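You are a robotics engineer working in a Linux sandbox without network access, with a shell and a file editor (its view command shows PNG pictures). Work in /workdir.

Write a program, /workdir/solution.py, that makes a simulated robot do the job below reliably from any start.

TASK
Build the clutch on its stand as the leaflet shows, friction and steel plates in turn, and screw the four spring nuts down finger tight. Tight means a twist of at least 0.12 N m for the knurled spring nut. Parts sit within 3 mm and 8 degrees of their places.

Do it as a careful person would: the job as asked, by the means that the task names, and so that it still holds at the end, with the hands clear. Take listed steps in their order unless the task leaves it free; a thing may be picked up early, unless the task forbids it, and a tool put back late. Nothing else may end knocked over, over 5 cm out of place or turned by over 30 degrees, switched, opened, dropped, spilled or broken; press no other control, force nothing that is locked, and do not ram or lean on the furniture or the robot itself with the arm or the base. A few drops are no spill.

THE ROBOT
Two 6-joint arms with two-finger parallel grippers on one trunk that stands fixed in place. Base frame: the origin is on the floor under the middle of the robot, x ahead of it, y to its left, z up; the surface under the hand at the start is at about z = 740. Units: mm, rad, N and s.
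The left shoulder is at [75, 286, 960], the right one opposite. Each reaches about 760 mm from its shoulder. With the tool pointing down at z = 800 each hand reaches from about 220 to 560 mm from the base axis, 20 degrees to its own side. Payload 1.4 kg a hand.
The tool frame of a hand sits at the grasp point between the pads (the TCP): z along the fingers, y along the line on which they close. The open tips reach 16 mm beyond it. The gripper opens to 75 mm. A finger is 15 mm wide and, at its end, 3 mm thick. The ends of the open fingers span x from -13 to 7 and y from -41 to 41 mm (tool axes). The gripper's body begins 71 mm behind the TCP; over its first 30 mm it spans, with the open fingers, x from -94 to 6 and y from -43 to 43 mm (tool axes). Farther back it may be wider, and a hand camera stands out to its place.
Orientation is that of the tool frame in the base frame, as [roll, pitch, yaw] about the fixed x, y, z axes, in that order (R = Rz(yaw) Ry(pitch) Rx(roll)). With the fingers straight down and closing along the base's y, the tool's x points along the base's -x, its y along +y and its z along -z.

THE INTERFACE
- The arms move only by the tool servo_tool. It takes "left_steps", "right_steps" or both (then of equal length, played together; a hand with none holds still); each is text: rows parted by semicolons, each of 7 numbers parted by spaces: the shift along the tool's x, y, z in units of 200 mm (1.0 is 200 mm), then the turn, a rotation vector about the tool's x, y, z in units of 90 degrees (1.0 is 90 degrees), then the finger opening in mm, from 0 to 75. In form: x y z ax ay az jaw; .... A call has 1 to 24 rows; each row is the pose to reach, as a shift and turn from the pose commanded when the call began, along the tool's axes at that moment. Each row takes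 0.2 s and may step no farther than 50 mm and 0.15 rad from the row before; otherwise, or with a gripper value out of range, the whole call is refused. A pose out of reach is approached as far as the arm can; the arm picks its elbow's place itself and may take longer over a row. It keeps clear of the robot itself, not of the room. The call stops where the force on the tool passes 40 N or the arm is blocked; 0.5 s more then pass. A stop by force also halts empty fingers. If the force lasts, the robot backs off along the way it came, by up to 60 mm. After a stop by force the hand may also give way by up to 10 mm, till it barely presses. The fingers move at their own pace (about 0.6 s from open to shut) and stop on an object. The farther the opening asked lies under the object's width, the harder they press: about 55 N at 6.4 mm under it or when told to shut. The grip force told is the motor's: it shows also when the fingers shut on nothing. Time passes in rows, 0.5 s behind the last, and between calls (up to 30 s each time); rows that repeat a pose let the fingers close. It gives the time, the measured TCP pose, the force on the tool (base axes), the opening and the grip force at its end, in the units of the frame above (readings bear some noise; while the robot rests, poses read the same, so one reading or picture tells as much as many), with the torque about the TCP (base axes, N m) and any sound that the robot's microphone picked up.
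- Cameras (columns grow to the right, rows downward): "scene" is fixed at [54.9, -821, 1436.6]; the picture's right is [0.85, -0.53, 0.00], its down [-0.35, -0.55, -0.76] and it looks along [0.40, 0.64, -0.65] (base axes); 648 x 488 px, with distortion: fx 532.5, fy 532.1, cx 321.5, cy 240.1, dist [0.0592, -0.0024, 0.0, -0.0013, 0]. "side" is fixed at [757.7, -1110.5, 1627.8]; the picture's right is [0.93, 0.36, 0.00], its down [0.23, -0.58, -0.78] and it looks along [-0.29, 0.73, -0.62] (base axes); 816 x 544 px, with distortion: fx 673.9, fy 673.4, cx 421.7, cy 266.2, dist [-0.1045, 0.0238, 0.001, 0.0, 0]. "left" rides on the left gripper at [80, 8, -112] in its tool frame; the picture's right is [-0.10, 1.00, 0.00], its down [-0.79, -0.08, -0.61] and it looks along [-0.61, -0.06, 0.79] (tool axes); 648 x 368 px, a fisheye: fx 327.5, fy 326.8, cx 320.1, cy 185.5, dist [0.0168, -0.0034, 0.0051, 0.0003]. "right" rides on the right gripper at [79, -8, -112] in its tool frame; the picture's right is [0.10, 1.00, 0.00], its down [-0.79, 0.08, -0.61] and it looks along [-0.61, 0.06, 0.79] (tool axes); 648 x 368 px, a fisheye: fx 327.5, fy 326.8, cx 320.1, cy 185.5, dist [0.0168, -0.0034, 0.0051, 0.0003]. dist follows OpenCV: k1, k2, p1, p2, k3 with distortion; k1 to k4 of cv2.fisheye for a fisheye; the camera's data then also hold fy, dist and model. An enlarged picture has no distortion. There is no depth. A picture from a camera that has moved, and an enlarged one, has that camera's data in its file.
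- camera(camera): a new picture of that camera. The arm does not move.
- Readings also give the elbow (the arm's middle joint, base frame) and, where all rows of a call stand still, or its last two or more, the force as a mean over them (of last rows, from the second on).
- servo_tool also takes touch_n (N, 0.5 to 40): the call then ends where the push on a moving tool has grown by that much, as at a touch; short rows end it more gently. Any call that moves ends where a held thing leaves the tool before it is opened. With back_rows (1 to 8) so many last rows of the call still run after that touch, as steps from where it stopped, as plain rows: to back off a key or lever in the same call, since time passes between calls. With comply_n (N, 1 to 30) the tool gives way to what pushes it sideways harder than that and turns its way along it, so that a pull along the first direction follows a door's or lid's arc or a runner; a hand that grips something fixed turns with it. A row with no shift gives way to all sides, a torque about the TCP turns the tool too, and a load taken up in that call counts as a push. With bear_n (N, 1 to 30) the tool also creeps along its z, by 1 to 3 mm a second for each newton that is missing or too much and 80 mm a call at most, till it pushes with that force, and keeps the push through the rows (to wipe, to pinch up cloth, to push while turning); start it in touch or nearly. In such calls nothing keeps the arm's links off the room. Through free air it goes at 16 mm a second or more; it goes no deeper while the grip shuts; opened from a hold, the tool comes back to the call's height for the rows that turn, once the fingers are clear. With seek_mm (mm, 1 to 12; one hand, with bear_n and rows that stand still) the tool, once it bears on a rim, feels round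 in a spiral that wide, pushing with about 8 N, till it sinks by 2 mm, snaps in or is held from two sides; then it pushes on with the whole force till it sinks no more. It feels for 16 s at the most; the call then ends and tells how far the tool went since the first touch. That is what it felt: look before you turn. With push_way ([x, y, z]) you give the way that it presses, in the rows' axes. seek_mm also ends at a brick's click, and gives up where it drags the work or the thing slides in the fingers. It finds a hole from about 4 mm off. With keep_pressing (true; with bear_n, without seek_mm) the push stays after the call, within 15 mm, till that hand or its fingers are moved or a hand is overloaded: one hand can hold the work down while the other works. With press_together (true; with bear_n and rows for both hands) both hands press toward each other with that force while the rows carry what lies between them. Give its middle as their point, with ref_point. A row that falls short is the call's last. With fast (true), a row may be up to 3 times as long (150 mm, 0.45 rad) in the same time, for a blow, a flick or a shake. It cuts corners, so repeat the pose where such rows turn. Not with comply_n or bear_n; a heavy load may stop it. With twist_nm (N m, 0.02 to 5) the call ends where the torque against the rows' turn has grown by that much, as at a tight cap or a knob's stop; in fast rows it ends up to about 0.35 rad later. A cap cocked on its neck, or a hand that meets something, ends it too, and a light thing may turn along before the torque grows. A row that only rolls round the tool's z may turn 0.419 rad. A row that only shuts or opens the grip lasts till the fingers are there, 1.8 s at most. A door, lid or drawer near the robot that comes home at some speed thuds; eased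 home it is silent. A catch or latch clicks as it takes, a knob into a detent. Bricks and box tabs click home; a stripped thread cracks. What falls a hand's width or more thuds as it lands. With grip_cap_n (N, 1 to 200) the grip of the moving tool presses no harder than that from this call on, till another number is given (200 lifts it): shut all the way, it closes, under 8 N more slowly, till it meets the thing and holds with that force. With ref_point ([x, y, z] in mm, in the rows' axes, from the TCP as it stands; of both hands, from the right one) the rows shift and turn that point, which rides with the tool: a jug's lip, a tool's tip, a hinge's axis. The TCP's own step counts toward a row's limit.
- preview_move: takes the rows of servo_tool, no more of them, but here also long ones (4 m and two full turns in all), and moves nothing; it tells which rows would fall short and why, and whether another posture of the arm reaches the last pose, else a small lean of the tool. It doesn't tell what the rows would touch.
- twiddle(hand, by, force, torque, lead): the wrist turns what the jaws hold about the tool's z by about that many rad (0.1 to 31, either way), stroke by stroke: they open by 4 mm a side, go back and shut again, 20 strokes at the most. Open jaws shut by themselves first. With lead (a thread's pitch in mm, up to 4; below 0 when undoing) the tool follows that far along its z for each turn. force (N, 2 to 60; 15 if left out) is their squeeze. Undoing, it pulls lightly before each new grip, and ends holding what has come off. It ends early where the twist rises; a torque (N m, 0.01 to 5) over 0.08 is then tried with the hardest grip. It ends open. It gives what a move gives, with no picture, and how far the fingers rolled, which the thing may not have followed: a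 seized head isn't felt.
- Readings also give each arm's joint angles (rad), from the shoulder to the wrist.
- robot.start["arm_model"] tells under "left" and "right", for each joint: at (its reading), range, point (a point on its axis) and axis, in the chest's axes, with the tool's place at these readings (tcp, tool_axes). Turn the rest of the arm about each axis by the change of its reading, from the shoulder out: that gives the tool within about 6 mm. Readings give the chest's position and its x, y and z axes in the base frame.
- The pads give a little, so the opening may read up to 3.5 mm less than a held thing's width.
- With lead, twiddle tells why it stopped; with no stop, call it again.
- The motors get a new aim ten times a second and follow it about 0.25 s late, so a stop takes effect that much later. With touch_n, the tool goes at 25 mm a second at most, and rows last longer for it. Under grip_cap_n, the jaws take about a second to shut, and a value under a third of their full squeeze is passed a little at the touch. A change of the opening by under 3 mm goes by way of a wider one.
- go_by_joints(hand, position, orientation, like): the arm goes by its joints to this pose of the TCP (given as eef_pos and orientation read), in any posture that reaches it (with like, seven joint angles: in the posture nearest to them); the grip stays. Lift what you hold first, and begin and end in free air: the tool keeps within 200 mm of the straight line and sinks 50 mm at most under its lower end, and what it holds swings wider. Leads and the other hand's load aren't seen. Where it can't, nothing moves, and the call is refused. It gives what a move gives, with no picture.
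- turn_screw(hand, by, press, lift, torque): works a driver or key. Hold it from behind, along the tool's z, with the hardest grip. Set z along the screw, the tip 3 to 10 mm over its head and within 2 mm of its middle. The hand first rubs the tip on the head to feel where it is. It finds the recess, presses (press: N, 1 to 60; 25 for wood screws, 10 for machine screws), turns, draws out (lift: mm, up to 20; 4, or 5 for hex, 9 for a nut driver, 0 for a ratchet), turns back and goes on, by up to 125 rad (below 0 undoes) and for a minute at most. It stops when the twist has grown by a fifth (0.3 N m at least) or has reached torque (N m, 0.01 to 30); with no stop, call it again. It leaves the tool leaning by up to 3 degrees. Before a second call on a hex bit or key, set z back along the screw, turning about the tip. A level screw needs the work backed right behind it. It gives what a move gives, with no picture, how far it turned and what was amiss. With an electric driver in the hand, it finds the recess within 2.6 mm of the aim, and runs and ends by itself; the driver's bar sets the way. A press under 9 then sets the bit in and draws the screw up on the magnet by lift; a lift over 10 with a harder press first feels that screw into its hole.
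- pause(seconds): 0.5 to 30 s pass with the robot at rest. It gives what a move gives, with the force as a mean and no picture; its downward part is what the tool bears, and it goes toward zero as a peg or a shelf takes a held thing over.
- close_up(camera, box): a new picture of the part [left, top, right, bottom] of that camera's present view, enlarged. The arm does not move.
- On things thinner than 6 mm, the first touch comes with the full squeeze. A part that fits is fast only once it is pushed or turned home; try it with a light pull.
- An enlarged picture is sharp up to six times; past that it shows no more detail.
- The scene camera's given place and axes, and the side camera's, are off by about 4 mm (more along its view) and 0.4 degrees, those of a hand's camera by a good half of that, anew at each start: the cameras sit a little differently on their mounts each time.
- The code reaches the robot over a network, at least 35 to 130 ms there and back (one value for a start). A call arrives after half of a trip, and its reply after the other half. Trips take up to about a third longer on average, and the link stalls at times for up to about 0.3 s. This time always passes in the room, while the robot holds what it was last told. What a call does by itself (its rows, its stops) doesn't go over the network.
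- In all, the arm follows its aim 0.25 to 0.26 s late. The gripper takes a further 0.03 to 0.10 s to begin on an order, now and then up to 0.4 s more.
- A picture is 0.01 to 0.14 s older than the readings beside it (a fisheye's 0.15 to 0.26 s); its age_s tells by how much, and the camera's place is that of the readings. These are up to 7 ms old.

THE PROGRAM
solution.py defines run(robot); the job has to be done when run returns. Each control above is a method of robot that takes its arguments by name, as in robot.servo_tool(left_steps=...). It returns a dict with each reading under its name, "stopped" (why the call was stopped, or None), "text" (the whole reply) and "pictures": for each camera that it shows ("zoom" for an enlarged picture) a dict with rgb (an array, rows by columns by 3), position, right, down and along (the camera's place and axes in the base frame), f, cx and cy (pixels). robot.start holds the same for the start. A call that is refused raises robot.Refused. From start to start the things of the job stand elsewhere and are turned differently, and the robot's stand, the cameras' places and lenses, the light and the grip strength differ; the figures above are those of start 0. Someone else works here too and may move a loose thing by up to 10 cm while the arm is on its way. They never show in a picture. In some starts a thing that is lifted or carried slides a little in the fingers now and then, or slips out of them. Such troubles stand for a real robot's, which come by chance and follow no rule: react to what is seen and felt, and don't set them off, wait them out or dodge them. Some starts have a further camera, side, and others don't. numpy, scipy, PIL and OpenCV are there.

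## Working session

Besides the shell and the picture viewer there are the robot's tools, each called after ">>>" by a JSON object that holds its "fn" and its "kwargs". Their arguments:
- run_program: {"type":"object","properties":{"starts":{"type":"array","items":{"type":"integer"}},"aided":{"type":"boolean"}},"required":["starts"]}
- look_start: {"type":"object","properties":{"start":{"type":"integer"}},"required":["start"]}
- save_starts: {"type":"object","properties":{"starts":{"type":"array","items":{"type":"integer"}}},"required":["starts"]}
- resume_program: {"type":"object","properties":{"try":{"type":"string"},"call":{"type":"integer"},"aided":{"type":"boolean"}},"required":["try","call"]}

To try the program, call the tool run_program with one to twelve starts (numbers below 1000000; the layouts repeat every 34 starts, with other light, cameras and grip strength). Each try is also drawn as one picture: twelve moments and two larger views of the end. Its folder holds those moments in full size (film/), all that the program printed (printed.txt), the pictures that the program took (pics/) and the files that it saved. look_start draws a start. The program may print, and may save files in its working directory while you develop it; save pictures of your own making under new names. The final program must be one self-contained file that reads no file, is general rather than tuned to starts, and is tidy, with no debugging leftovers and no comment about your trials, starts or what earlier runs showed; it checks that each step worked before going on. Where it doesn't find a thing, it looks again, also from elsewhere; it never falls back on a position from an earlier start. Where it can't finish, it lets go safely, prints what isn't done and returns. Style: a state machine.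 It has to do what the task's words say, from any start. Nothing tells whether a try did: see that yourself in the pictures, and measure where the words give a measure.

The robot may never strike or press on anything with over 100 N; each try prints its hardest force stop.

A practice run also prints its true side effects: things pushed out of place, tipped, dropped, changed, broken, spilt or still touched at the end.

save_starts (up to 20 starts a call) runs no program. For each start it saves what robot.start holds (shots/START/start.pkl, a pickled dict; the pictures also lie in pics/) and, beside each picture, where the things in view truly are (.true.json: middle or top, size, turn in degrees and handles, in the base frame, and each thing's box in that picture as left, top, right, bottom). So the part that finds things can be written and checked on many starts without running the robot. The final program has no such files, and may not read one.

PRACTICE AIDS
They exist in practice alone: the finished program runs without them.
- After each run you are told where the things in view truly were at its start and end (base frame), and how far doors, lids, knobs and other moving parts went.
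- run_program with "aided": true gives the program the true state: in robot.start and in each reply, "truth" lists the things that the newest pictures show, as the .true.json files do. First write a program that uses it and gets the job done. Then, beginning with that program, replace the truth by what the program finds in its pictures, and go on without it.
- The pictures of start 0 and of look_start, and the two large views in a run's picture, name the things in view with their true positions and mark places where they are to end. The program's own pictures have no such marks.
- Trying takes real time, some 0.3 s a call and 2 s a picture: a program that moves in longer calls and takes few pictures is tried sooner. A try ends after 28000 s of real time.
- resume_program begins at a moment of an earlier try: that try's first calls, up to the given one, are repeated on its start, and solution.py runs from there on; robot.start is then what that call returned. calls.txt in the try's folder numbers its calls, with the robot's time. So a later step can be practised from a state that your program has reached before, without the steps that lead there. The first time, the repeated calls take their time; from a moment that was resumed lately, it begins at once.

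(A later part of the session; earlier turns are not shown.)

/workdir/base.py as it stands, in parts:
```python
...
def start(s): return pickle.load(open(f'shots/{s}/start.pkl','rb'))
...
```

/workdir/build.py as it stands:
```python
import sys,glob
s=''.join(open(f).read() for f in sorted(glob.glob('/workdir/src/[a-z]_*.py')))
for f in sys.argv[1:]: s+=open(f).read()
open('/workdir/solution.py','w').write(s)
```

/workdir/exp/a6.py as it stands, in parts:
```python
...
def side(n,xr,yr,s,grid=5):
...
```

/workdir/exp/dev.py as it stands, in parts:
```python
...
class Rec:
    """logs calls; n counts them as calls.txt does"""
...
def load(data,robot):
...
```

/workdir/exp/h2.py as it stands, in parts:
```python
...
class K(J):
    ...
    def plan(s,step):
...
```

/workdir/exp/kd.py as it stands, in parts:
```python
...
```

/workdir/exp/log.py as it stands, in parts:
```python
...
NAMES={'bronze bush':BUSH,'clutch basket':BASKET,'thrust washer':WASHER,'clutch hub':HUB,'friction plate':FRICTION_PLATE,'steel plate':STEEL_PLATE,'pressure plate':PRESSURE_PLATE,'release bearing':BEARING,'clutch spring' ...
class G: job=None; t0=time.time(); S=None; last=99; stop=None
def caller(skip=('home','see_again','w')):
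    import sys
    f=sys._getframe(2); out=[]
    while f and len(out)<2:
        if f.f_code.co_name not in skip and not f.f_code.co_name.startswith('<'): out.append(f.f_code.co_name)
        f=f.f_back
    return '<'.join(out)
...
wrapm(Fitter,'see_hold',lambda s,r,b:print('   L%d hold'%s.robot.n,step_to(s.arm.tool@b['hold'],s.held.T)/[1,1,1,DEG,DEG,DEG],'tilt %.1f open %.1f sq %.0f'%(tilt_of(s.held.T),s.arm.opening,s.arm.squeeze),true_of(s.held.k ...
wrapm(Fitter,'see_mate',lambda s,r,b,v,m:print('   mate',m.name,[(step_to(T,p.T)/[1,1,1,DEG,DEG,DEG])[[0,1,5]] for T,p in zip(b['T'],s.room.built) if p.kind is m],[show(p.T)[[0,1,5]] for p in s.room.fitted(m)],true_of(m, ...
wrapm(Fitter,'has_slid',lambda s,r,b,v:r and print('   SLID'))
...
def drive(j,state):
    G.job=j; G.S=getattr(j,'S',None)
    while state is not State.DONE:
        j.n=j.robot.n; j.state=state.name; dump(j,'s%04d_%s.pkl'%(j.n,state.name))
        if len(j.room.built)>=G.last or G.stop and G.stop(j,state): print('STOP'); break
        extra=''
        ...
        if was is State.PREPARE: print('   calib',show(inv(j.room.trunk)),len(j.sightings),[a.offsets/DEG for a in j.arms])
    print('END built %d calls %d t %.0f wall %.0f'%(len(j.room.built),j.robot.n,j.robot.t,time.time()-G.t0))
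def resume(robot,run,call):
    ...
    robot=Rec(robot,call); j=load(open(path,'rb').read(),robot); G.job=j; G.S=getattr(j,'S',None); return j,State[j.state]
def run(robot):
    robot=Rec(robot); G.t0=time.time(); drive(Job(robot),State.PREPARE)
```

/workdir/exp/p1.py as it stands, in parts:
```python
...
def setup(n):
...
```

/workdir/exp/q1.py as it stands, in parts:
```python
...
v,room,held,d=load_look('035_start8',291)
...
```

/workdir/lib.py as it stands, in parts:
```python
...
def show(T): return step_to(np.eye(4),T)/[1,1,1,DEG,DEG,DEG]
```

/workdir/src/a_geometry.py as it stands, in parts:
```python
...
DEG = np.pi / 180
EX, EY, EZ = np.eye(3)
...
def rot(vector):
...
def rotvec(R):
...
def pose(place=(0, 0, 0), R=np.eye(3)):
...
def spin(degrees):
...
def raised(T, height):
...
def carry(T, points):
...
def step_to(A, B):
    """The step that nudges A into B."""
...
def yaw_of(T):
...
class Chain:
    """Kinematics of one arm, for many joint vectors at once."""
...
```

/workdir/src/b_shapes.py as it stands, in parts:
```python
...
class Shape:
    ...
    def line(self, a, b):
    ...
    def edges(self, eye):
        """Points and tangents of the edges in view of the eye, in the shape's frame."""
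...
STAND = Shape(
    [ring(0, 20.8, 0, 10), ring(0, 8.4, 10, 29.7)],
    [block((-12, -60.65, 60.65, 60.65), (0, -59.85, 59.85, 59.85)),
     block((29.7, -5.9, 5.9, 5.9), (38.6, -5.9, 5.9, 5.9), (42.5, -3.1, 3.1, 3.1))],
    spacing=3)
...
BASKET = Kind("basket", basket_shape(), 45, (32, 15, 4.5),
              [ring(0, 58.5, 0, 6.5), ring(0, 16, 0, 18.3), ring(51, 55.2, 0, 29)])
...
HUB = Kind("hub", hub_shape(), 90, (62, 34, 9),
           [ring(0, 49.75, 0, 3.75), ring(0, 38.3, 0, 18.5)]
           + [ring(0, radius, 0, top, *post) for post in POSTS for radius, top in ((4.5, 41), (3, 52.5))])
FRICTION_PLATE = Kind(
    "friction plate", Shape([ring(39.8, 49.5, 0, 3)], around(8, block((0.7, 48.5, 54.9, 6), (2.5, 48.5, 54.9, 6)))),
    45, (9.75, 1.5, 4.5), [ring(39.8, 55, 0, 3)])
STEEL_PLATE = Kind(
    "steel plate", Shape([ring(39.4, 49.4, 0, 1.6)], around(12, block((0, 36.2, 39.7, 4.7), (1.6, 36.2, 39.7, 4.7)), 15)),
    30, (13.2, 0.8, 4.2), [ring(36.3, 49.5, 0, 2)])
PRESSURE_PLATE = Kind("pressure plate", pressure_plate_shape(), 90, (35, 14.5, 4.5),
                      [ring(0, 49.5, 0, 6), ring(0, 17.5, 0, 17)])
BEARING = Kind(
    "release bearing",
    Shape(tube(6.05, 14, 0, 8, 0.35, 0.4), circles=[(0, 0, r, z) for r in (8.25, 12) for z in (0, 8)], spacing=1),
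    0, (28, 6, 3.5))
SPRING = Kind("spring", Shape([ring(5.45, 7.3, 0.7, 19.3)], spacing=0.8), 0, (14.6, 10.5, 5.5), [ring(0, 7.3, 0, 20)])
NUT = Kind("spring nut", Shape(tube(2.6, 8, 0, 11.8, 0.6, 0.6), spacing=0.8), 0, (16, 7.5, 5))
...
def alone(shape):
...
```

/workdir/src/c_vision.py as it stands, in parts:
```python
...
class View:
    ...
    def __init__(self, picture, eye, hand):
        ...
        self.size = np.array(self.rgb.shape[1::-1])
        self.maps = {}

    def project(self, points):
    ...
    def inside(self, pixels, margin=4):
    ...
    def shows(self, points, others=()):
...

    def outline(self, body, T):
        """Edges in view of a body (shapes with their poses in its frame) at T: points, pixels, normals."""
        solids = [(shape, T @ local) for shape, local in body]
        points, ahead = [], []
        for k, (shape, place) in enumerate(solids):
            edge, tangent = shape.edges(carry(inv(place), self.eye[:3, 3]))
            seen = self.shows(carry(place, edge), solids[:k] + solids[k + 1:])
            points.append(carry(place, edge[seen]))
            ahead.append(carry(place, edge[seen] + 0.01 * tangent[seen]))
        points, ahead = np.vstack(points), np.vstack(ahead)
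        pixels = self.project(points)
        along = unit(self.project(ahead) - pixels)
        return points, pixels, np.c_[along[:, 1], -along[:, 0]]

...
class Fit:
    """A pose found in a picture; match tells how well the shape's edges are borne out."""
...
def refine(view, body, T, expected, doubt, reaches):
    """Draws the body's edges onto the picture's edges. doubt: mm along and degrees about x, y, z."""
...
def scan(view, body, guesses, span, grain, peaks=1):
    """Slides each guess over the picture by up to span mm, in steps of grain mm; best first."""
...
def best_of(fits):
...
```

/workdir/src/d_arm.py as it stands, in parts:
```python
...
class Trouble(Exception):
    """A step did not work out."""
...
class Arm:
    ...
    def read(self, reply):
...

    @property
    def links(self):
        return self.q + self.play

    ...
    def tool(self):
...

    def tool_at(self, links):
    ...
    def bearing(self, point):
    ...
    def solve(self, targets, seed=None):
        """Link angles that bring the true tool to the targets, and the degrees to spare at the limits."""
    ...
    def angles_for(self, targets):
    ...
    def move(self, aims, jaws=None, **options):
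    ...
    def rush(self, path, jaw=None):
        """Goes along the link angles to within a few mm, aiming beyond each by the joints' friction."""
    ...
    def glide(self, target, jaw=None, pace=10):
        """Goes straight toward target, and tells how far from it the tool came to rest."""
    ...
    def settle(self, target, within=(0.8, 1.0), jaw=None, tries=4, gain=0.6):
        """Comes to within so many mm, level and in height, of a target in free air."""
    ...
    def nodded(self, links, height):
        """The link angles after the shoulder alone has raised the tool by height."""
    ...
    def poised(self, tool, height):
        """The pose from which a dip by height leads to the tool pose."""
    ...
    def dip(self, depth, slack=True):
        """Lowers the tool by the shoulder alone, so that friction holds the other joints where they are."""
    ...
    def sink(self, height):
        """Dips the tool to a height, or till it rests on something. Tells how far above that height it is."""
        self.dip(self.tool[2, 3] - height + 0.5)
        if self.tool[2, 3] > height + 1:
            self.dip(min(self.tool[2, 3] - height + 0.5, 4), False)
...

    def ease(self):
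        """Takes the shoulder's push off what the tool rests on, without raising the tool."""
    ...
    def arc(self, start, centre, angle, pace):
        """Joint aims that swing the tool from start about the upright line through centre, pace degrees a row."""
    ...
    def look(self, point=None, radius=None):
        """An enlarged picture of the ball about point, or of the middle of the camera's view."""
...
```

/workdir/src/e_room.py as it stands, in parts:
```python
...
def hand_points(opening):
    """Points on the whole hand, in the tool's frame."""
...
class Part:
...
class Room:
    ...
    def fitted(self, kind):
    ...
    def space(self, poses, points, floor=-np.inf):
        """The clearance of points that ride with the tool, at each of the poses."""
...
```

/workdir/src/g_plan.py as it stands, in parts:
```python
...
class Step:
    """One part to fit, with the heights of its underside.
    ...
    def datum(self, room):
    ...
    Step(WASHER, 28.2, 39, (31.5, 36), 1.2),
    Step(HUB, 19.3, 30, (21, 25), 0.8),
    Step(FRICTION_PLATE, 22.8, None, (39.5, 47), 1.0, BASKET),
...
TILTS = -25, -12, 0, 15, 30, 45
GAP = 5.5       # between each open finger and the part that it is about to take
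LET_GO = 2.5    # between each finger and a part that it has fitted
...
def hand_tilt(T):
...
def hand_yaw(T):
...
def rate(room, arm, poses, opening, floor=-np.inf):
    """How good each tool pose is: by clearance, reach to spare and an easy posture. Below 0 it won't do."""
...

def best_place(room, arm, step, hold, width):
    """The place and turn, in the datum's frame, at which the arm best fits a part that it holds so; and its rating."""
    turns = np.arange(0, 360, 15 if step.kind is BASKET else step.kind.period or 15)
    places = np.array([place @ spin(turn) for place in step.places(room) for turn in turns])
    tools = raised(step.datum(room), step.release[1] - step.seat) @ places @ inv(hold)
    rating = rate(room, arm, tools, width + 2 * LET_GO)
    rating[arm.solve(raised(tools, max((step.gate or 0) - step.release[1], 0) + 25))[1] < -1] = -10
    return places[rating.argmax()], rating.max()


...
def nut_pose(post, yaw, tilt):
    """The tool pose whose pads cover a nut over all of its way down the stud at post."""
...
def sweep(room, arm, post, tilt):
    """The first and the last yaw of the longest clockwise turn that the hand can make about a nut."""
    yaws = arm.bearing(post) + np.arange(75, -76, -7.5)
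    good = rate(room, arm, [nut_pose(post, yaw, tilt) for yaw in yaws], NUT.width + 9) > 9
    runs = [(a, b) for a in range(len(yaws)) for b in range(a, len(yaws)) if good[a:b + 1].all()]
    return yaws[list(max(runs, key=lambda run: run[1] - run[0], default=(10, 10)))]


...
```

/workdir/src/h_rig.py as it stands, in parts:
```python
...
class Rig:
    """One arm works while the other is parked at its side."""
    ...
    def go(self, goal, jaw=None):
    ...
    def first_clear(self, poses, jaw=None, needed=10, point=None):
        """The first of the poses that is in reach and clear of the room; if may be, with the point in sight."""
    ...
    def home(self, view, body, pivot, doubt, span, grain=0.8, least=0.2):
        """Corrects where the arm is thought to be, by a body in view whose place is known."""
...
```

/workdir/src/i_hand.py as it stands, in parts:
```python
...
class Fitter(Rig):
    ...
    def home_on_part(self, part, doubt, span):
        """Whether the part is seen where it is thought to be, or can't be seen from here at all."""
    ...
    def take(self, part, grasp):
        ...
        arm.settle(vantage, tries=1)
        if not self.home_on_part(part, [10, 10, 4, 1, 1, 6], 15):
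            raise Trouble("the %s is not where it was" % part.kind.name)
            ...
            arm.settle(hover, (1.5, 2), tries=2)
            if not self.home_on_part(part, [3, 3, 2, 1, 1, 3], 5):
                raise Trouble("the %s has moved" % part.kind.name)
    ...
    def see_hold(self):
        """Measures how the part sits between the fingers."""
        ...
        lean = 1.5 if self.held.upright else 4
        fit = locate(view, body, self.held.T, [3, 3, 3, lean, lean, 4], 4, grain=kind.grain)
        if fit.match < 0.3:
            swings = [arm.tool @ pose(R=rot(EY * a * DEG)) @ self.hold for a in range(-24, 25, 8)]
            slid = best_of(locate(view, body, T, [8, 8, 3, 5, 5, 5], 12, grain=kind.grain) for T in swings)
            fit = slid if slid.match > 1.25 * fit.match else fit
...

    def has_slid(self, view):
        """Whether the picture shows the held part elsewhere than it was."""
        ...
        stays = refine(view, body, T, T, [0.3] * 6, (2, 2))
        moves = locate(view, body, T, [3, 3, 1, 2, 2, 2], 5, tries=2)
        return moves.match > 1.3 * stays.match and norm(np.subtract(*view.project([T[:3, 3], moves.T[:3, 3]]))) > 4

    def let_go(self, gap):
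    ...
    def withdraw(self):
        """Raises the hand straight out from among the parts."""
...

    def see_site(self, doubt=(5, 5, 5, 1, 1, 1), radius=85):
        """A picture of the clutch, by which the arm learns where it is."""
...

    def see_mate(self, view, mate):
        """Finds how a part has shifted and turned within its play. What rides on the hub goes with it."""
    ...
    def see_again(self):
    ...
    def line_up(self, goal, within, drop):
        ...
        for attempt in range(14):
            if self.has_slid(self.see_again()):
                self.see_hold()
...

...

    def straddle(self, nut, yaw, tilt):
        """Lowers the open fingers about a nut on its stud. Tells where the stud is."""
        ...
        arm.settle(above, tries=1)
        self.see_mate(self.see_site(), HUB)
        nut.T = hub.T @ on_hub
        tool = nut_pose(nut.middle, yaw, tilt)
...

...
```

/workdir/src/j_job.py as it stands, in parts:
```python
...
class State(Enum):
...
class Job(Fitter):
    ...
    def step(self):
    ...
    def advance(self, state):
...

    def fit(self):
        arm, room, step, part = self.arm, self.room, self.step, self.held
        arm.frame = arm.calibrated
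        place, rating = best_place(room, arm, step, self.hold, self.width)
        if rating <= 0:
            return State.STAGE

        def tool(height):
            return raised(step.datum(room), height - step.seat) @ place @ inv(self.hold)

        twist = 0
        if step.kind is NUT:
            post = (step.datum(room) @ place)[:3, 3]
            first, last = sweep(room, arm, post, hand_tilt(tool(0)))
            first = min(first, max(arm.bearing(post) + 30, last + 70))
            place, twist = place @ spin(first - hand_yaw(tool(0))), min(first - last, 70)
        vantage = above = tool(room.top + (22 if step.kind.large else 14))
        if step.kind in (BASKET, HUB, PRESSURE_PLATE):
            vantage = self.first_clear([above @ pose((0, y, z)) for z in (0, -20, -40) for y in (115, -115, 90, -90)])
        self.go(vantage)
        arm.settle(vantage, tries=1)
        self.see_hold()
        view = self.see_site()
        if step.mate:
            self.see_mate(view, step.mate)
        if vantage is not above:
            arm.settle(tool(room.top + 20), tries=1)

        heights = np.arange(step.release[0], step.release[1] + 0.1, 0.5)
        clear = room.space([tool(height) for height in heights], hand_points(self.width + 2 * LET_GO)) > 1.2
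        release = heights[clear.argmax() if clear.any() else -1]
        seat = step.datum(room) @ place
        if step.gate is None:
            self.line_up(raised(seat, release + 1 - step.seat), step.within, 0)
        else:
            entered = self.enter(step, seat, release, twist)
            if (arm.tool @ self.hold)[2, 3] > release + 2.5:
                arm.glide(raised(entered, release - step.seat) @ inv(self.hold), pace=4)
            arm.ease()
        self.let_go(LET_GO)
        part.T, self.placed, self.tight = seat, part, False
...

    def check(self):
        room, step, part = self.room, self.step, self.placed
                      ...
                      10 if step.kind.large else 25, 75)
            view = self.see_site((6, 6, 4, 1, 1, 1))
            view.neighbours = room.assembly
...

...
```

```bash
cd /workdir; cat mock.py; python3 - <<'EOF'
def sub(f,a,b,n=1):
    s=open(f).read(); assert s.count(a)>=1,(f,a); open(f,'w').write(s.replace(a,b) if n==0 else s.replace(a,b,n))
sub('src/c_vision.py',"        self.maps = {}\n","        self.maps, self.traces = {}, []\n")
sub('src/c_vision.py','''    def outline(self, body, T):
        """Edges in view of a body (shapes with their poses in its frame) at T: points, pixels, normals."""
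        solids = [(shape, T @ local) for shape, local in body]
        points, ahead = [], []
        for k, (shape, place) in enumerate(solids):
            edge, tangent = shape.edges(carry(inv(place), self.eye[:3, 3]))
            seen = self.shows(carry(place, edge), solids[:k] + solids[k + 1:])
            points.append(carry(place, edge[seen]))
            ahead.append(carry(place, edge[seen] + 0.01 * tangent[seen]))
        points, ahead = np.vstack(points), np.vstack(ahead)
        pixels = self.project(points)
''','''    def trace(self, body, T):
        """Points on the edges in view of a body at T, and points just ahead of them, in the body's frame.

        For a body of many shapes, this is worked out only once for poses that look nearly alike.
        """
        for known, pixels, pairs in self.traces:
            if known is body and np.abs(self.project(carry(T, pairs[0])) - pixels).max() < 7:
                return pairs
        solids, pairs = [(shape, T @ local) for shape, local in body], []
        for k, (shape, place) in enumerate(solids):
            edge, tangent = shape.edges(carry(inv(place), self.eye[:3, 3]))
            seen = self.shows(carry(place, edge), solids[:k] + solids[k + 1:])
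            pairs.append(carry(body[k][1], [edge[seen], edge[seen] + 0.01 * tangent[seen]]))
        pairs = np.concatenate(pairs, 1)
        if len(body) > 2 and pairs.size:
            self.traces.append((body, self.project(carry(T, pairs[0])), pairs))
        return pairs

    def outline(self, body, T):
        """Edges in view of a body (shapes with their poses in its frame) at T: points, pixels, normals."""
        points, ahead = carry(T, self.trace(body, T))
        pixels = self.project(points)
''')
sub('src/d_arm.py',"self.dip(self.tool[2, 3] - height + 0.5)\n","self.dip(max(self.tool[2, 3] - height - 1.2, 0))\n")
sub('src/g_plan.py',"Step(HUB, 19.3, 30, (21, 25), 0.8)","Step(HUB, 19.3, 39, (21, 25), 1.2)")
sub('src/e_room.py','''    @property
    def heading(self):''','''    def doubt(self, level, height, lean, turn):
        """These doubts of its pose, for a fit. A round part that stands has no turn to doubt."""
        return [level, level, height, lean, lean, turn if self.kind.period or self.lean > 12 else 0.2]

    @property
    def heading(self):''')
f='src/i_hand.py'
sub(f,"[10, 10, 4, 1, 1, 6], 15","part.doubt(10, 4, 1, 6), 15")
sub(f,"self.home_on_part(part, [3, 3, 2, 1, 1, 3], 5)","self.home_on_part(part, part.doubt(3, 2, 1, 3), 5)")
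sub(f,"[3, 3, 3, lean, lean, 4], 4","self.held.doubt(3, 3, lean, 4), 4")
sub(f,"[8, 8, 3, 5, 5, 5], 12","self.held.doubt(8, 3, 5, 5), 12")
sub(f,"[3, 3, 1, 2, 2, 2], 5, tries=2","self.held.doubt(3, 1, 2, 2), 5, tries=2")
s=open(f).read()
a=s.index("    def see_site("); b=s.index("    def straddle(")
s=s[:a]+'''    def see_clutch(self, doubt=(1.5, 1.5, 1, 0.3, 0.3, 0.1), radius=70):
        """A picture of the clutch, by which the arm learns where it is."""
        view = self.arm.look(EZ * min(self.room.top - 15, 45), radius)
        if self.held:
            view.blockers.append((self.held.kind.shape, self.arm.tool @ self.hold))
        body = self.room.assembly + [(part.kind.shape, part.T) for part in self.room.loose if part.on_stand]
        for span in (2 * doubt[0], 30):
            if self.home(view, body, 25 * EZ, doubt, span, least=0.13):
                return view
        raise Trouble("the clutch is not to be seen")

    def see_site(self, mate=None):
        """A first picture of the clutch on arriving, which also tells how the basket and the mate now sit."""
        view = self.see_clutch((5, 5, 4, 1, 1, 0.1), 85)
        for kind in (BASKET, HUB, PRESSURE_PLATE, BEARING):
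            if kind in (BASKET, mate) and self.room.fitted(kind):
                self.see_play(view, kind)
        return view

    def see_play(self, view, kind):
        """Finds how a built part has shifted and turned within its play. What rides on the hub goes with it."""
        built = self.room.built
        body = [part for part in built if part.kind is kind or kind is HUB and part.kind is NUT]
        others = [part for part in built if part not in body] + [part for part in self.room.loose if part.on_stand]
        view.neighbours = alone(STAND) + [(part.kind.shape, part.T) for part in others]
        T = body[0].T
        shapes = [(part.kind.shape, inv(T) @ part.T) for part in body]
        turns = {BASKET: range(-21, 22, 3), BEARING: [0]}.get(kind, range(-6, 7, 3))
        starts = [fit.T for fit in scan(view, shapes, [T @ spin(turn) for turn in turns], 1, 0.8)[:2]] + [T]
        fit = best_of(refine(view, shapes, start, pose(T[:3, 3], start[:3, :3]), [0.5, 0.5, 0.1, 0.05, 0.05, 3],
                             (6, 4, 2.5, 2)) for start in starts)
        view.neighbours = []
        if fit.match > 0.2 and fit.count > 30:
            shift = pose((*fit.T[:2, 3], T[2, 3])) @ spin(yaw_of(fit.T)) @ inv(T)
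            riders = {BASKET: [FRICTION_PLATE], HUB: [STEEL_PLATE, PRESSURE_PLATE, SPRING]}.get(kind, [])
            for part in built:
                if part in body or part.kind in riders:
                    part.T = shift @ part.T

    def held_at(self):
        """Where the held part is now, after a look at the clutch and at the part."""
        if self.has_slid(self.see_clutch()):
            self.see_hold()
        return self.arm.tool @ self.hold

    def line_up(self, goal, within, drop):
        """Hovers so that a dip of the shoulder, by about drop, will bring the held part to the pose goal."""
        arm, aims, strayed = self.arm, [], False
        arm.settle(arm.poised(goal @ inv(self.hold), drop), (1, 1.5), tries=2)
        for attempt in range(14):
            hold, height = self.hold, self.held_at()[2, 3] - goal[2, 3]
            miss = norm((arm.tool_at(arm.nodded(arm.links, -height * bool(drop))) @ self.hold - goal)[:2, 3])
            if miss < within * max(1, 0.5 + attempt / 8) and -2.5 < height - drop < 3 + drop:
                return
            aims = aims[-2:] * (hold is self.hold) + [arm.nodded(arm.angles_for([goal @ inv(self.hold)])[0], drop)]
            target = arm.tool_at(np.mean(aims, axis=0))
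            if strayed and miss > 2.5:
                arm.settle(raised(target, 10), (1.2, 2), tries=4)
            strayed = miss > 2.5 and not strayed
            arm.settle(target, tries=1, gain=0.35)
        raise Trouble("the %s does not come to rest over its place" % self.held.kind.name)

    def enter(self, step, seat, release, twist):
        """Brings the held part past the rim at its gate, down to the height release.

        Where it lands on the rim, it is tried a little to each side.
        """
        arm, past = self.arm, max(step.gate - 3.5, release + 2.5)
        for aside in ((0, 0), (1.3, 0), (-1.3, 0), (0, 1.3), (0, -1.3), (2.4, 0), (-2.4, 0)):
            gate = pose(carry(spin(hand_yaw(arm.tool)), (*aside, step.gate - step.seat))) @ seat
            self.line_up(gate, step.within, 3.5)
            down = raised(gate, release - step.gate) @ inv(self.hold)
            arm.sink(down[2, 3] + max(step.gate - 6 - release, -1))
            if twist:
                arm.move(arm.arc(down, gate[:3, 3], -twist, 8)[1:])
            if release + 2.5 < self.held_at()[2, 3] < past:
                down = raised(gate, release - step.gate) @ inv(self.hold)
                if arm.glide(down, pace=4)[2] > 3:
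                    arm.sink(down[2, 3])
            arm.ease()
            height = (arm.tool @ self.hold)[2, 3]
            if height < min(past, step.release[1] + 2.5):
                return
            arm.glide(raised(arm.tool, step.gate + 5 - height))
        raise Trouble("the %s does not go in" % step.kind.name)

'''+s[b:]
s=s.replace("        self.see_mate(self.see_site(), HUB)\n","        self.see_site(HUB)\n").replace("self.see_again()","self.see_clutch()")
open(f,'w').write(s)
f='src/j_job.py'
sub(f,'''        view = self.see_site()
        if step.mate:
            self.see_mate(view, step.mate)
        if vantage is not above:
            arm.settle(tool(room.top + 20), tries=1)
''','''        self.see_site(step.mate)
        if vantage is not above:
            arm.settle(tool(room.top + 20), tries=1)
        if step.kind.large:
            arm.settle(tool(room.top + 9), (1.5, 2.5), tries=3)
''')
sub(f,'''            entered = self.enter(step, seat, release, twist)
            if (arm.tool @ self.hold)[2, 3] > release + 2.5:
                arm.glide(raised(entered, release - step.seat) @ inv(self.hold), pace=4)
            arm.ease()
''','''            self.enter(step, seat, release, twist)
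''')
sub(f,"view = self.see_site((6, 6, 4, 1, 1, 1))","view = self.see_site()")
f='exp/log.py'
sub(f,"'see_mate'","'see_play'"); sub(f,"skip=('home','see_again','w')","skip=('home','see_clutch','held_at','w')")
EOF
python3 exp/q1.py | cut -c1-150 | head -4
```

```text
import sys,runpy,os,tempfile
sys.path.insert(0,'/workdir/exp'); sys.path.insert(0,'/workdir')
from core0 import *
from base import start
from tr import truth
class Refused(Exception): pass
class Mock:
    Refused=Refused
    def __init__(s,n):
        s.start=start(n); s.start['truth']=truth(n); s.t=0; s.n=0; s.pics=0
        s.ch={h:Chain(s.start['arm_model'][h]) for h in('left','right')}
        s.q={h:s.ch[h].q0.copy() for h in s.ch}; s.T={h:s.ch[h].T0.copy() for h in s.ch}; s.jaw={h:75 for h in s.ch}
    def reply(s):
        s.n+=1; r=dict(stopped=None,text='',t=s.t,pictures={},truth=s.start['truth'])
        for h in s.ch:
            r.update({h+'_eef_pos':list(s.T[h][:3,3]),h+'_orientation':list(Rot.from_matrix(s.T[h][:3,:3]).as_euler('xyz')),h+'_joint angles':list(np.insert(s.q[h],2,0)),h+'_ft_force':[0,0,0],h+'_ft_torque':[0,0,0],h+'_opening':s.jaw[h],h+'_gripper_force':0})
        return r
    def servo_tool(s,**kw):
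        for h in s.ch:
            if h+'_steps' not in kw: continue
            rows=np.array([[float(x) for x in r.split()] for r in kw[h+'_steps'].split(';')]); assert len(rows)<=24
            T0=s.T[h]; P=T0
            for r in rows:
                T=T0@pose(rotv(r[3:6]*np.pi/2),r[:3]*200); D=np.linalg.inv(P)@T; P=T
                k=3 if kw.get('fast') else 1
                assert np.linalg.norm(D[:3,3])<=50*k and np.linalg.norm(vrot(D[:3,:3]))<=0.15*k and 0<=r[6]<=75,'row too long'
                q=s.ch[h].ik(T,s.q[h])
                if q is None: print('MOCK: unreachable',h,T[:3,3])
                else: s.q[h]=q
                s.t+=0.2
            s.T[h]=T; s.jaw[h]=r[6]
        s.t+=0.5; return s.reply()
    def pause(s,seconds): s.t+=seconds; return s.reply()
    def preview_move(s,**kw): return dict(text='')
    def twiddle(s,**kw): return s.reply()
    def camera(s,camera):
        p=dict(s.start['pictures'][camera]); s.pics+=1
        if camera in s.ch:
            C=s.T[camera]@np.linalg.inv(s.ch[camera].T0)@campose(p); p.update(position=C[:3,3],right=C[:3,0],down=C[:3,1],along=C[:3,2])
        return dict(pictures={camera:p},text='',truth=s.start['truth'])
    def close_up(s,camera,box):
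        r=s.camera(camera); r['pictures']={'zoom':r['pictures'][camera]}; return r
if __name__=='__main__':
    for n in sys.argv[1:]:
        os.chdir('/workdir'); m=Mock(int(n)); os.chdir(tempfile.mkdtemp())
        runpy.run_path('/workdir/solution.py')['run'](m); print('mock ok',m.t,m.n,m.pics)
0.30862149577930453 [-0.01 -0.4  -0.06 -0.02  0.16 -0.04]
0.3763359013963355 0.38363145471665167
0.1393259812734197 0.47000646591186523
Wed Dec 23 01:55:42 2026    /tmp/p
```

```bash
cd /workdir; cat > exp/mock2.py <<'EOF'
"""dev: runs the whole state machine on ideal vision, to catch slips of the pen"""
import sys,os,tempfile
exec(open('/workdir/exp/p1.py').read().split("if __name__")[0])
os.chdir(tempfile.mkdtemp())
class Refused(Exception): pass
class Mock:
    Refused=Refused
    def __init__(s,n):
        s.start=pickle.load(open(f'/workdir/shots/{n}/start.pkl','rb')); s.t=0
        s.ch={h:Chain(s.start['arm_model'][h],np.array(s.start['chest position'])) for h in('left','right')}
        s.q={h:s.ch[h].zero.copy() for h in s.ch}; s.aim={h:s.q[h].copy() for h in s.ch}; s.jaw={h:75 for h in s.ch}
    def servo_tool(s,**kw):
        r=dict(stopped='twist' if 'twist_nm' in kw else None,text='',t=s.t,pictures={})
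        for h in s.ch:
            if h+'_steps' in kw:
                rows=np.array([[float(x) for x in r.split()] for r in kw[h+'_steps'].split(';')]); assert len(rows)<=24
                T0=P=s.ch[h].tool(s.aim[h])
                for row in rows:
                    T=T0@pose(row[:3]*200,rot(row[3:6]*np.pi/2)); D=inv(P)@T; P=T; k=3 if kw.get('fast') else 1
                    assert norm(D[:3,3])<=50*k and norm(rotvec(D[:3,:3]))<=.15*k and 0<=row[6]<=75
                    q,ok=s.ch[h].solve(T[None],s.aim[h]); s.aim[h]=q[0]
                    if not ok[0]: print('MOCK unreachable')
                    s.q[h]=np.clip(s.q[h],q[0]-Arm.FRICTION*.6,q[0]+Arm.FRICTION*.6); s.t+=.2
                s.jaw[h]=row[6]
                if r['stopped']: s.aim[h]=s.q[h].copy()
            T=s.ch[h].tool(s.q[h]); w=16 if J.placed else J.plan.grasp.width if J.plan else 0
            r.update({h+'_eef_pos':list(T[:3,3]),h+'_orientation':list(Rotation.from_matrix(T[:3,:3]).as_euler('xyz')),h+'_joint angles':list(np.insert(s.q[h],2,0)),h+'_ft_force':[0,0,0],h+'_ft_torque':[0,0,0],h+'_opening':max(s.jaw[h],w-1),h+'_gripper_force':40*(s.jaw[h]<w-1)})
        s.t+=.5; return r
    def close_up(s,camera,box): return dict(pictures={'zoom':dict(rgb=np.zeros((648,648,3),np.uint8),f=500,cx=324,cy=324)},text='')
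def locate(view,body,T,*a,**k): view.outline(body,T); return Fit(T,.5,200)
def refine(view,body,T,*a,**k): return Fit(T,.5,200)
def scan(view,body,G,*a,**k): return [Fit(T,.5,200) for T in G]
def find_leaflet(views): return ROOM.leaflet
def detect(view,room):
    P=ROOM.loose if J.surveys==0 else room.loose+[J.plan.part]
    return [Part(p.kind,p.T,.7) for p in P if view.inside(view.project(p.middle))[0] or J.surveys==0]
def find_stand(s):
    for a in s.arms: a.frame=a.calibrated=s.room.trunk=pose(-S)
Rig.find_stand=find_stand
for n in map(int,sys.argv[1:]):
    S,_,ROOM=setup(n); ROOM.loose+=[Part(NUT,pose([-110,y,-16])) for y in (-130,-100,100,130)]
    m=Mock(n); J=Job(m); st=State.PREPARE; out=[]
    while st is not State.DONE: out.append(st.name[:2]); st=J.advance(st)
    print(n,' '.join(out),m.t)
EOF
time python3 exp/mock2.py 0 7 2>&1 | tail -30
```

```text
Fit: a pose is out of reach
Fit: a pose is out of reach
Fit: a pose is out of reach
Screw: a pose is out of reach
Screw: a pose is out of reach
The clutch is built and its four nuts are tight.
0 PR SU CH LO CH PI FI CH CH LO CH PI FI CH CH LO CH PI FI CH CH LO CH PI FI CH CH LO CH PI FI CH CH LO CH PI FI CH CH LO CH PI FI CH CH LO CH PI FI CH CH LO CH PI FI RE ST CH LO CH PI FI RE ST CH LO CH PI FI RE ST CH LO CH PI FI CH CH LO CH PI FI CH CH LO CH PI FI CH CH LO CH PI FI CH CH LO CH PI FI CH CH LO CH PI FI CH CH LO CH PI FI CH CH LO CH PI FI CH SC CH CH LO CH PI FI CH SC RE CH SC RE CH SC CH CH LO CH PI FI CH SC CH CH LO CH PI FI CH SC CH CH LO CH PI FI CH CH FI 1013.6000000000695
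Fit: a pose is out of reach
Fit: a pose is out of reach
Fit: a pose is out of reach
The clutch is built and its four nuts are tight.
7 PR SU CH LO CH PI FI CH CH LO CH PI ST CH LO CH PI FI CH CH LO CH PI FI CH CH LO CH PI FI CH CH LO CH PI ST CH LO CH PI FI RE ST CH LO CH PI FI RE ST CH LO CH PI FI RE ST CH LO CH PI FI CH CH LO CH PI FI CH CH LO CH PI ST CH LO CH PI FI CH CH LO CH PI FI CH CH LO CH PI ST CH LO CH PI FI CH CH LO CH PI FI CH CH LO CH PI FI CH CH LO CH PI FI CH CH LO CH PI FI CH CH LO CH PI FI CH CH LO CH PI ST CH LO CH PI FI CH CH LO CH PI FI CH SC CH CH LO CH PI FI CH SC CH CH LO CH PI FI CH SC CH CH LO CH PI FI CH SC CH CH LO CH PI FI CH CH FI 1177.800000000099
real	2m36.745s
user	2m37.331s
sys	0m1.828s
```

```bash
cd /workdir; python3 - <<'EOF'
s=open('exp/mock2.py').read()
s=s.replace("Rig.find_stand=find_stand\n","""Rig.find_stand=find_stand
import traceback
def _init(self,*a):
    Exception.__init__(self,*a); print('   ',' < '.join('%s:%d'%(f.name,f.lineno) for f in traceback.extract_stack()[-2:-6:-1]),len(J.room.built),J.arm.side,show(J.arm.tool)[:3],hand_yaw(J.arm.tool).round(),hand_tilt(J.arm.tool).round(),(J.arm.links/DEG).round())
Trouble.__init__=_init
""")
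open('exp/mock2.py','w').write(s)
EOF
(python3 exp/mock2.py 0 > /tmp/m0.txt 2>&1 &  python3 exp/mock2.py 7 > /tmp/m7.txt 2>&1; wait); cut -c1-200 /tmp/m0.txt /tmp/m7.txt; python3 -c "
exec(open('/workdir/exp/p1.py').read().split('if __name__')[0])
S,arms,room=setup(0); print(arms[0].chain.low/DEG,arms[0].chain.high/DEG)"
```

```text
    angles_for:83 < settle:151 < fit:220 < advance:51 8 left [ 27.57  40.56 103.03] -42.0 45.0 [ 36.  55.  57.  26.  73. -14.]
Fit: a pose is out of reach
    angles_for:83 < route:167 < go:32 < fit:213 8 left [-108.22 -170.33   42.42] -45.0 30.0 [64. 66. 45. 39. 91.  4.]
Fit: a pose is out of reach
    angles_for:83 < settle:151 < fit:220 < advance:51 8 left [-45.73 -16.51 104.3 ] -63.0 30.0 [ 45.  60.  41.  56.  74. -30.]
Fit: a pose is out of reach
    angles_for:83 < settle:151 < straddle:214 < screw:273 16 right [-33.29  -2.16 109.59] 49.0 -0.0 [27. 59. 40. 81. 92.  8.]
Screw: a pose is out of reach
    angles_for:83 < settle:151 < straddle:214 < screw:273 16 right [-32.44   0.45 109.54] 50.0 -0.0 [27. 60. 38. 82. 92.  8.]
Screw: a pose is out of reach
The clutch is built and its four nuts are tight.
0 PR SU CH LO CH PI FI CH CH LO CH PI FI CH CH LO CH PI FI CH CH LO CH PI FI CH CH LO CH PI FI CH CH LO CH PI FI CH CH LO CH PI FI CH CH LO CH PI FI CH CH LO CH PI FI RE ST CH LO CH PI FI RE ST CH LO 
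    angles_for:83 < settle:151 < fit:220 < advance:51 4 right [-22.99  42.18 104.16] 21.0 30.0 [ 22.  54.  53.  45. 102.  27.]
Fit: a pose is out of reach
    angles_for:83 < route:167 < go:32 < fit:213 4 right [-141.97 -182.87   42.51] 14.0 15.0 [  4.  23. 117.  25.  94.  18.]
Fit: a pose is out of reach
    angles_for:83 < route:167 < go:32 < fit:213 4 right [-169.67 -206.18   42.51] 59.0 15.0 [  1.  17. 125.  26.  83. -28.]
Fit: a pose is out of reach
The clutch is built and its four nuts are tight.
7 PR SU CH LO CH PI FI CH CH LO CH PI ST CH LO CH PI FI CH CH LO CH PI FI CH CH LO CH PI FI CH CH LO CH PI ST CH LO CH PI FI RE ST CH LO CH PI FI RE ST CH LO CH PI FI RE ST CH LO CH PI FI CH CH LO CH 
[-148.  -88.    2.  -88.    2. -118.] [173. 118. 175.  88. 178. 118.]
```

```bash
cd /workdir; sed -n '213p;220p;273p' src/j_job.py; sed -n '214p' src/i_hand.py; sed -n '151p' src/d_arm.py
```

```text
        self.go(vantage)
            arm.settle(tool(room.top + 9), (1.5, 2.5), tries=3)
        post = self.straddle(nut, (first + last) / 2, tilt)
        arm.settle(raised(tool, 16), (1.5, 2), tries=2)
        goal = self.angles_for([target])[0]
```

```bash
cd /workdir; python3 - <<'EOF'
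def sub(f,a,b,n=1):
    s=open(f).read(); assert s.count(a)>=1,(f,a); open(f,'w').write(s.replace(a,b) if n==0 else s.replace(a,b,n))
f='src/g_plan.py'
sub(f,'''def best_place(room, arm, step, hold, width):
    """The place and turn, in the datum's frame, at which the arm best fits a part that it holds so; and its rating."""
    turns = np.arange(0, 360, 15 if step.kind is BASKET else step.kind.period or 15)
    places = np.array([place @ spin(turn) for place in step.places(room) for turn in turns])
    tools = raised(step.datum(room), step.release[1] - step.seat) @ places @ inv(hold)
    rating = rate(room, arm, tools, width + 2 * LET_GO)
    rating[arm.solve(raised(tools, max((step.gate or 0) - step.release[1], 0) + 25))[1] < -1] = -10
    return places[rating.argmax()], rating.max()
''','''def best_place(room, arm, step, hold, width, favourite=None):
    """The place and turn, in the datum's frame, at which the arm best fits a part that it holds so; and its rating."""
    turns = np.arange(0, 360, 15 if step.kind is BASKET else step.kind.period or 15)
    places = np.array([place @ spin(turn) for place in step.places(room) for turn in turns])
    tools = raised(step.datum(room), step.release[1] - step.seat) @ places @ inv(hold)
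    rating = rate(room, arm, tools, width + 2 * LET_GO)
    rating[arm.solve(raised(tools, room.top + APPROACH - step.release[1]))[1] < 0] = -10
    best = np.argmax(rating + [4 * np.array_equal(place, favourite) * (merit > 0) for place, merit in zip(places, rating)])
    return places[best], rating[best]
''')
sub(f,"GAP = 5.5 ","APPROACH = 16   # how high over the clutch a part is brought in\nGAP = 5.5 ")
sub(f,'''    good = rate(room, arm, [nut_pose(post, yaw, tilt) for yaw in yaws], NUT.width + 9) > 9
''','''    poses = np.array([nut_pose(post, yaw, tilt) for yaw in yaws])
    good = (rate(room, arm, poses, NUT.width + 9) > 9) & (arm.solve(raised(poses, APPROACH))[1] > 2)
''')
f='src/j_job.py'
s=open(f).read(); a=s.index("    def fit(self):"); b=s.index("    def check(self):")
s=s[:a]+'''    def fit(self):
        arm, room, step, part = self.arm, self.room, self.step, self.held

        def tool(height):
            return raised(step.datum(room), height - step.seat) @ place @ inv(self.hold)

        arm.frame = arm.calibrated
        place, rating = best_place(room, arm, step, self.hold, self.width)
        if rating > 0:
            vantage = tool(room.top + APPROACH)
            if step.kind in (BASKET, HUB, PRESSURE_PLATE):
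                vantage = self.first_clear([vantage @ pose((0, y, z)) for z in (-6, -25, -45) for y in (115, -115, 90, -90)])
            self.go(vantage)
            arm.settle(vantage, tries=1)
            self.see_hold()
            self.see_site(step.mate)
            place, rating = best_place(room, arm, step, self.hold, self.width, place)
        if rating <= 0:
            return State.STAGE
        twist = 0
        if step.kind is NUT:
            post = (step.datum(room) @ place)[:3, 3]
            first, last = sweep(room, arm, post, hand_tilt(tool(0)))
            first = min(first, max(arm.bearing(post) + 30, last + 70))
            place, twist = place @ spin(first - hand_yaw(tool(0))), min(first - last, 70)
        above = tool(room.top + APPROACH)
        if norm(step_to(arm.tool, above) * [1, 1, 1, 100, 100, 100]) > 15:
            arm.rush(arm.line(raised(above, 3), 3))
            arm.settle(above, tries=1)
        if step.kind.large:
            arm.settle(tool(room.top + 8), (1.5, 2.5), tries=3)

        heights = np.arange(step.release[0], step.release[1] + 0.1, 0.5)
        clear = room.space([tool(height) for height in heights], hand_points(self.width + 2 * LET_GO)) > 1.2
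        release, seat = heights[clear.argmax() if clear.any() else -1], step.datum(room) @ place
        if step.gate is None:
            self.line_up(raised(seat, release + 1 - step.seat), step.within, 0)
        else:
            self.enter(step, seat, release, twist)
        self.let_go(LET_GO)
        part.T, self.placed, self.tight = seat, part, False
        room.loose.append(part)
        self.withdraw()
        return State.CHECK

'''+s[b:]
open(f,'w').write(s)
sub('exp/mock2.py',"def scan(view,body,G,*a,**k): return [Fit(T,.5,200) for T in G]","def scan(view,body,G,*a,**k): return [Fit(G[len(G)//2],.5,200)]")
sub('exp/mock2.py',"print(n,' '.join(out),m.t)","print(n,' '.join(out).replace('CH LO CH PI FI CH','.'),round(m.t),flush=True)")
EOF
(python3 exp/mock2.py 0 1 2 10 > /tmp/m0.txt 2>&1 &  python3 exp/mock2.py 7 29 20 16 > /tmp/m7.txt 2>&1; wait); cut -c1-250 /tmp/m0.txt /tmp/m7.txt
```

```text
The clutch is built and its four nuts are tight.
0 PR SU . . . . . . . . . . . . . . . . SC CH . SC CH . SC CH . SC CH . CH FI 864
The clutch is built and its four nuts are tight.
1 PR SU . . . . . . . . . . . . . . . . SC CH . SC CH . SC CH . SC CH . CH FI 880
The clutch is built and its four nuts are tight.
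2 PR SU . CH LO CH PI ST . . . . . . . . . . . . . . . SC CH . SC CH . SC CH . SC CH CH LO CH PI ST CH LO CH PI ST CH LO CH PI ST CH LO CH PI ST CH LO CH PI ST CH LO CH PI ST CH LO CH PI ST CH LO CH PI ST CH LO CH PI ST CH LO CH PI ST . CH FI 1277
The clutch is built and its four nuts are tight.
10 PR SU . CH LO CH PI ST . . . . . . . CH LO CH PI ST . . . . . . . . SC CH . SC CH . SC CH . SC CH . CH FI 934
The clutch is built and its four nuts are tight.
7 PR SU . . . . . . . . CH LO CH PI ST . . . . . . CH LO CH PI ST . . SC CH . SC CH . SC CH . SC CH . CH FI 946
The clutch is built and its four nuts are tight.
29 PR SU . . . . . . . . . . CH LO CH PI ST . . . . CH LO CH PI ST . . SC CH . SC CH . SC CH . SC CH CH LO CH PI ST CH LO CH PI ST CH LO CH PI ST CH LO CH PI ST CH LO CH PI ST CH LO CH PI ST CH LO CH PI ST CH LO CH PI ST CH LO CH PI ST . CH FI 1283
The clutch is built and its four nuts are tight.
20 PR SU CH LO CH PI ST CH LO CH PI ST . . . . . . . . . . CH LO CH PI ST . . . . . . SC CH . SC CH . SC CH . SC CH . CH FI 969
The clutch is built and its four nuts are tight.
16 PR SU . . . . . . . . . . . . . . . . SC CH . SC CH . SC CH . SC CH . CH FI 874
```

```bash
cd /workdir; python3 - <<'EOF'
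s=open('exp/log.py').read()
s=s.replace("class G:","""import builtins
def print(*a,**k):
    with open('log.txt','a') as f: builtins.print(*a,file=f)
    if isinstance(a[0],str) and a[0].startswith(('END','Not fitted','The clutch')): builtins.print(*a)
class G:""")
s=s.replace("def run(robot):\n    robot=Rec(robot); G.t0=time.time(); drive(Job(robot),State.PREPARE)","""def run(robot):
    robot=Rec(robot); G.t0=time.time(); drive(Job(robot),State.PREPARE)""")
s=s.replace("print('END built %d calls %d t %.0f wall %.0f'%(len(j.room.built),j.robot.n,j.robot.t,time.time()-G.t0))","print('END built %d calls %d t %.0f wall %.0f cpu %.0f'%(len(j.room.built),j.robot.n,j.robot.t,time.time()-G.t0,time.process_time()))")
open('exp/log.py','w').write(s)
EOF
python3 build.py exp/dev.py exp/log.py; python3 -c "import solution"
```

```text
(no output)
```

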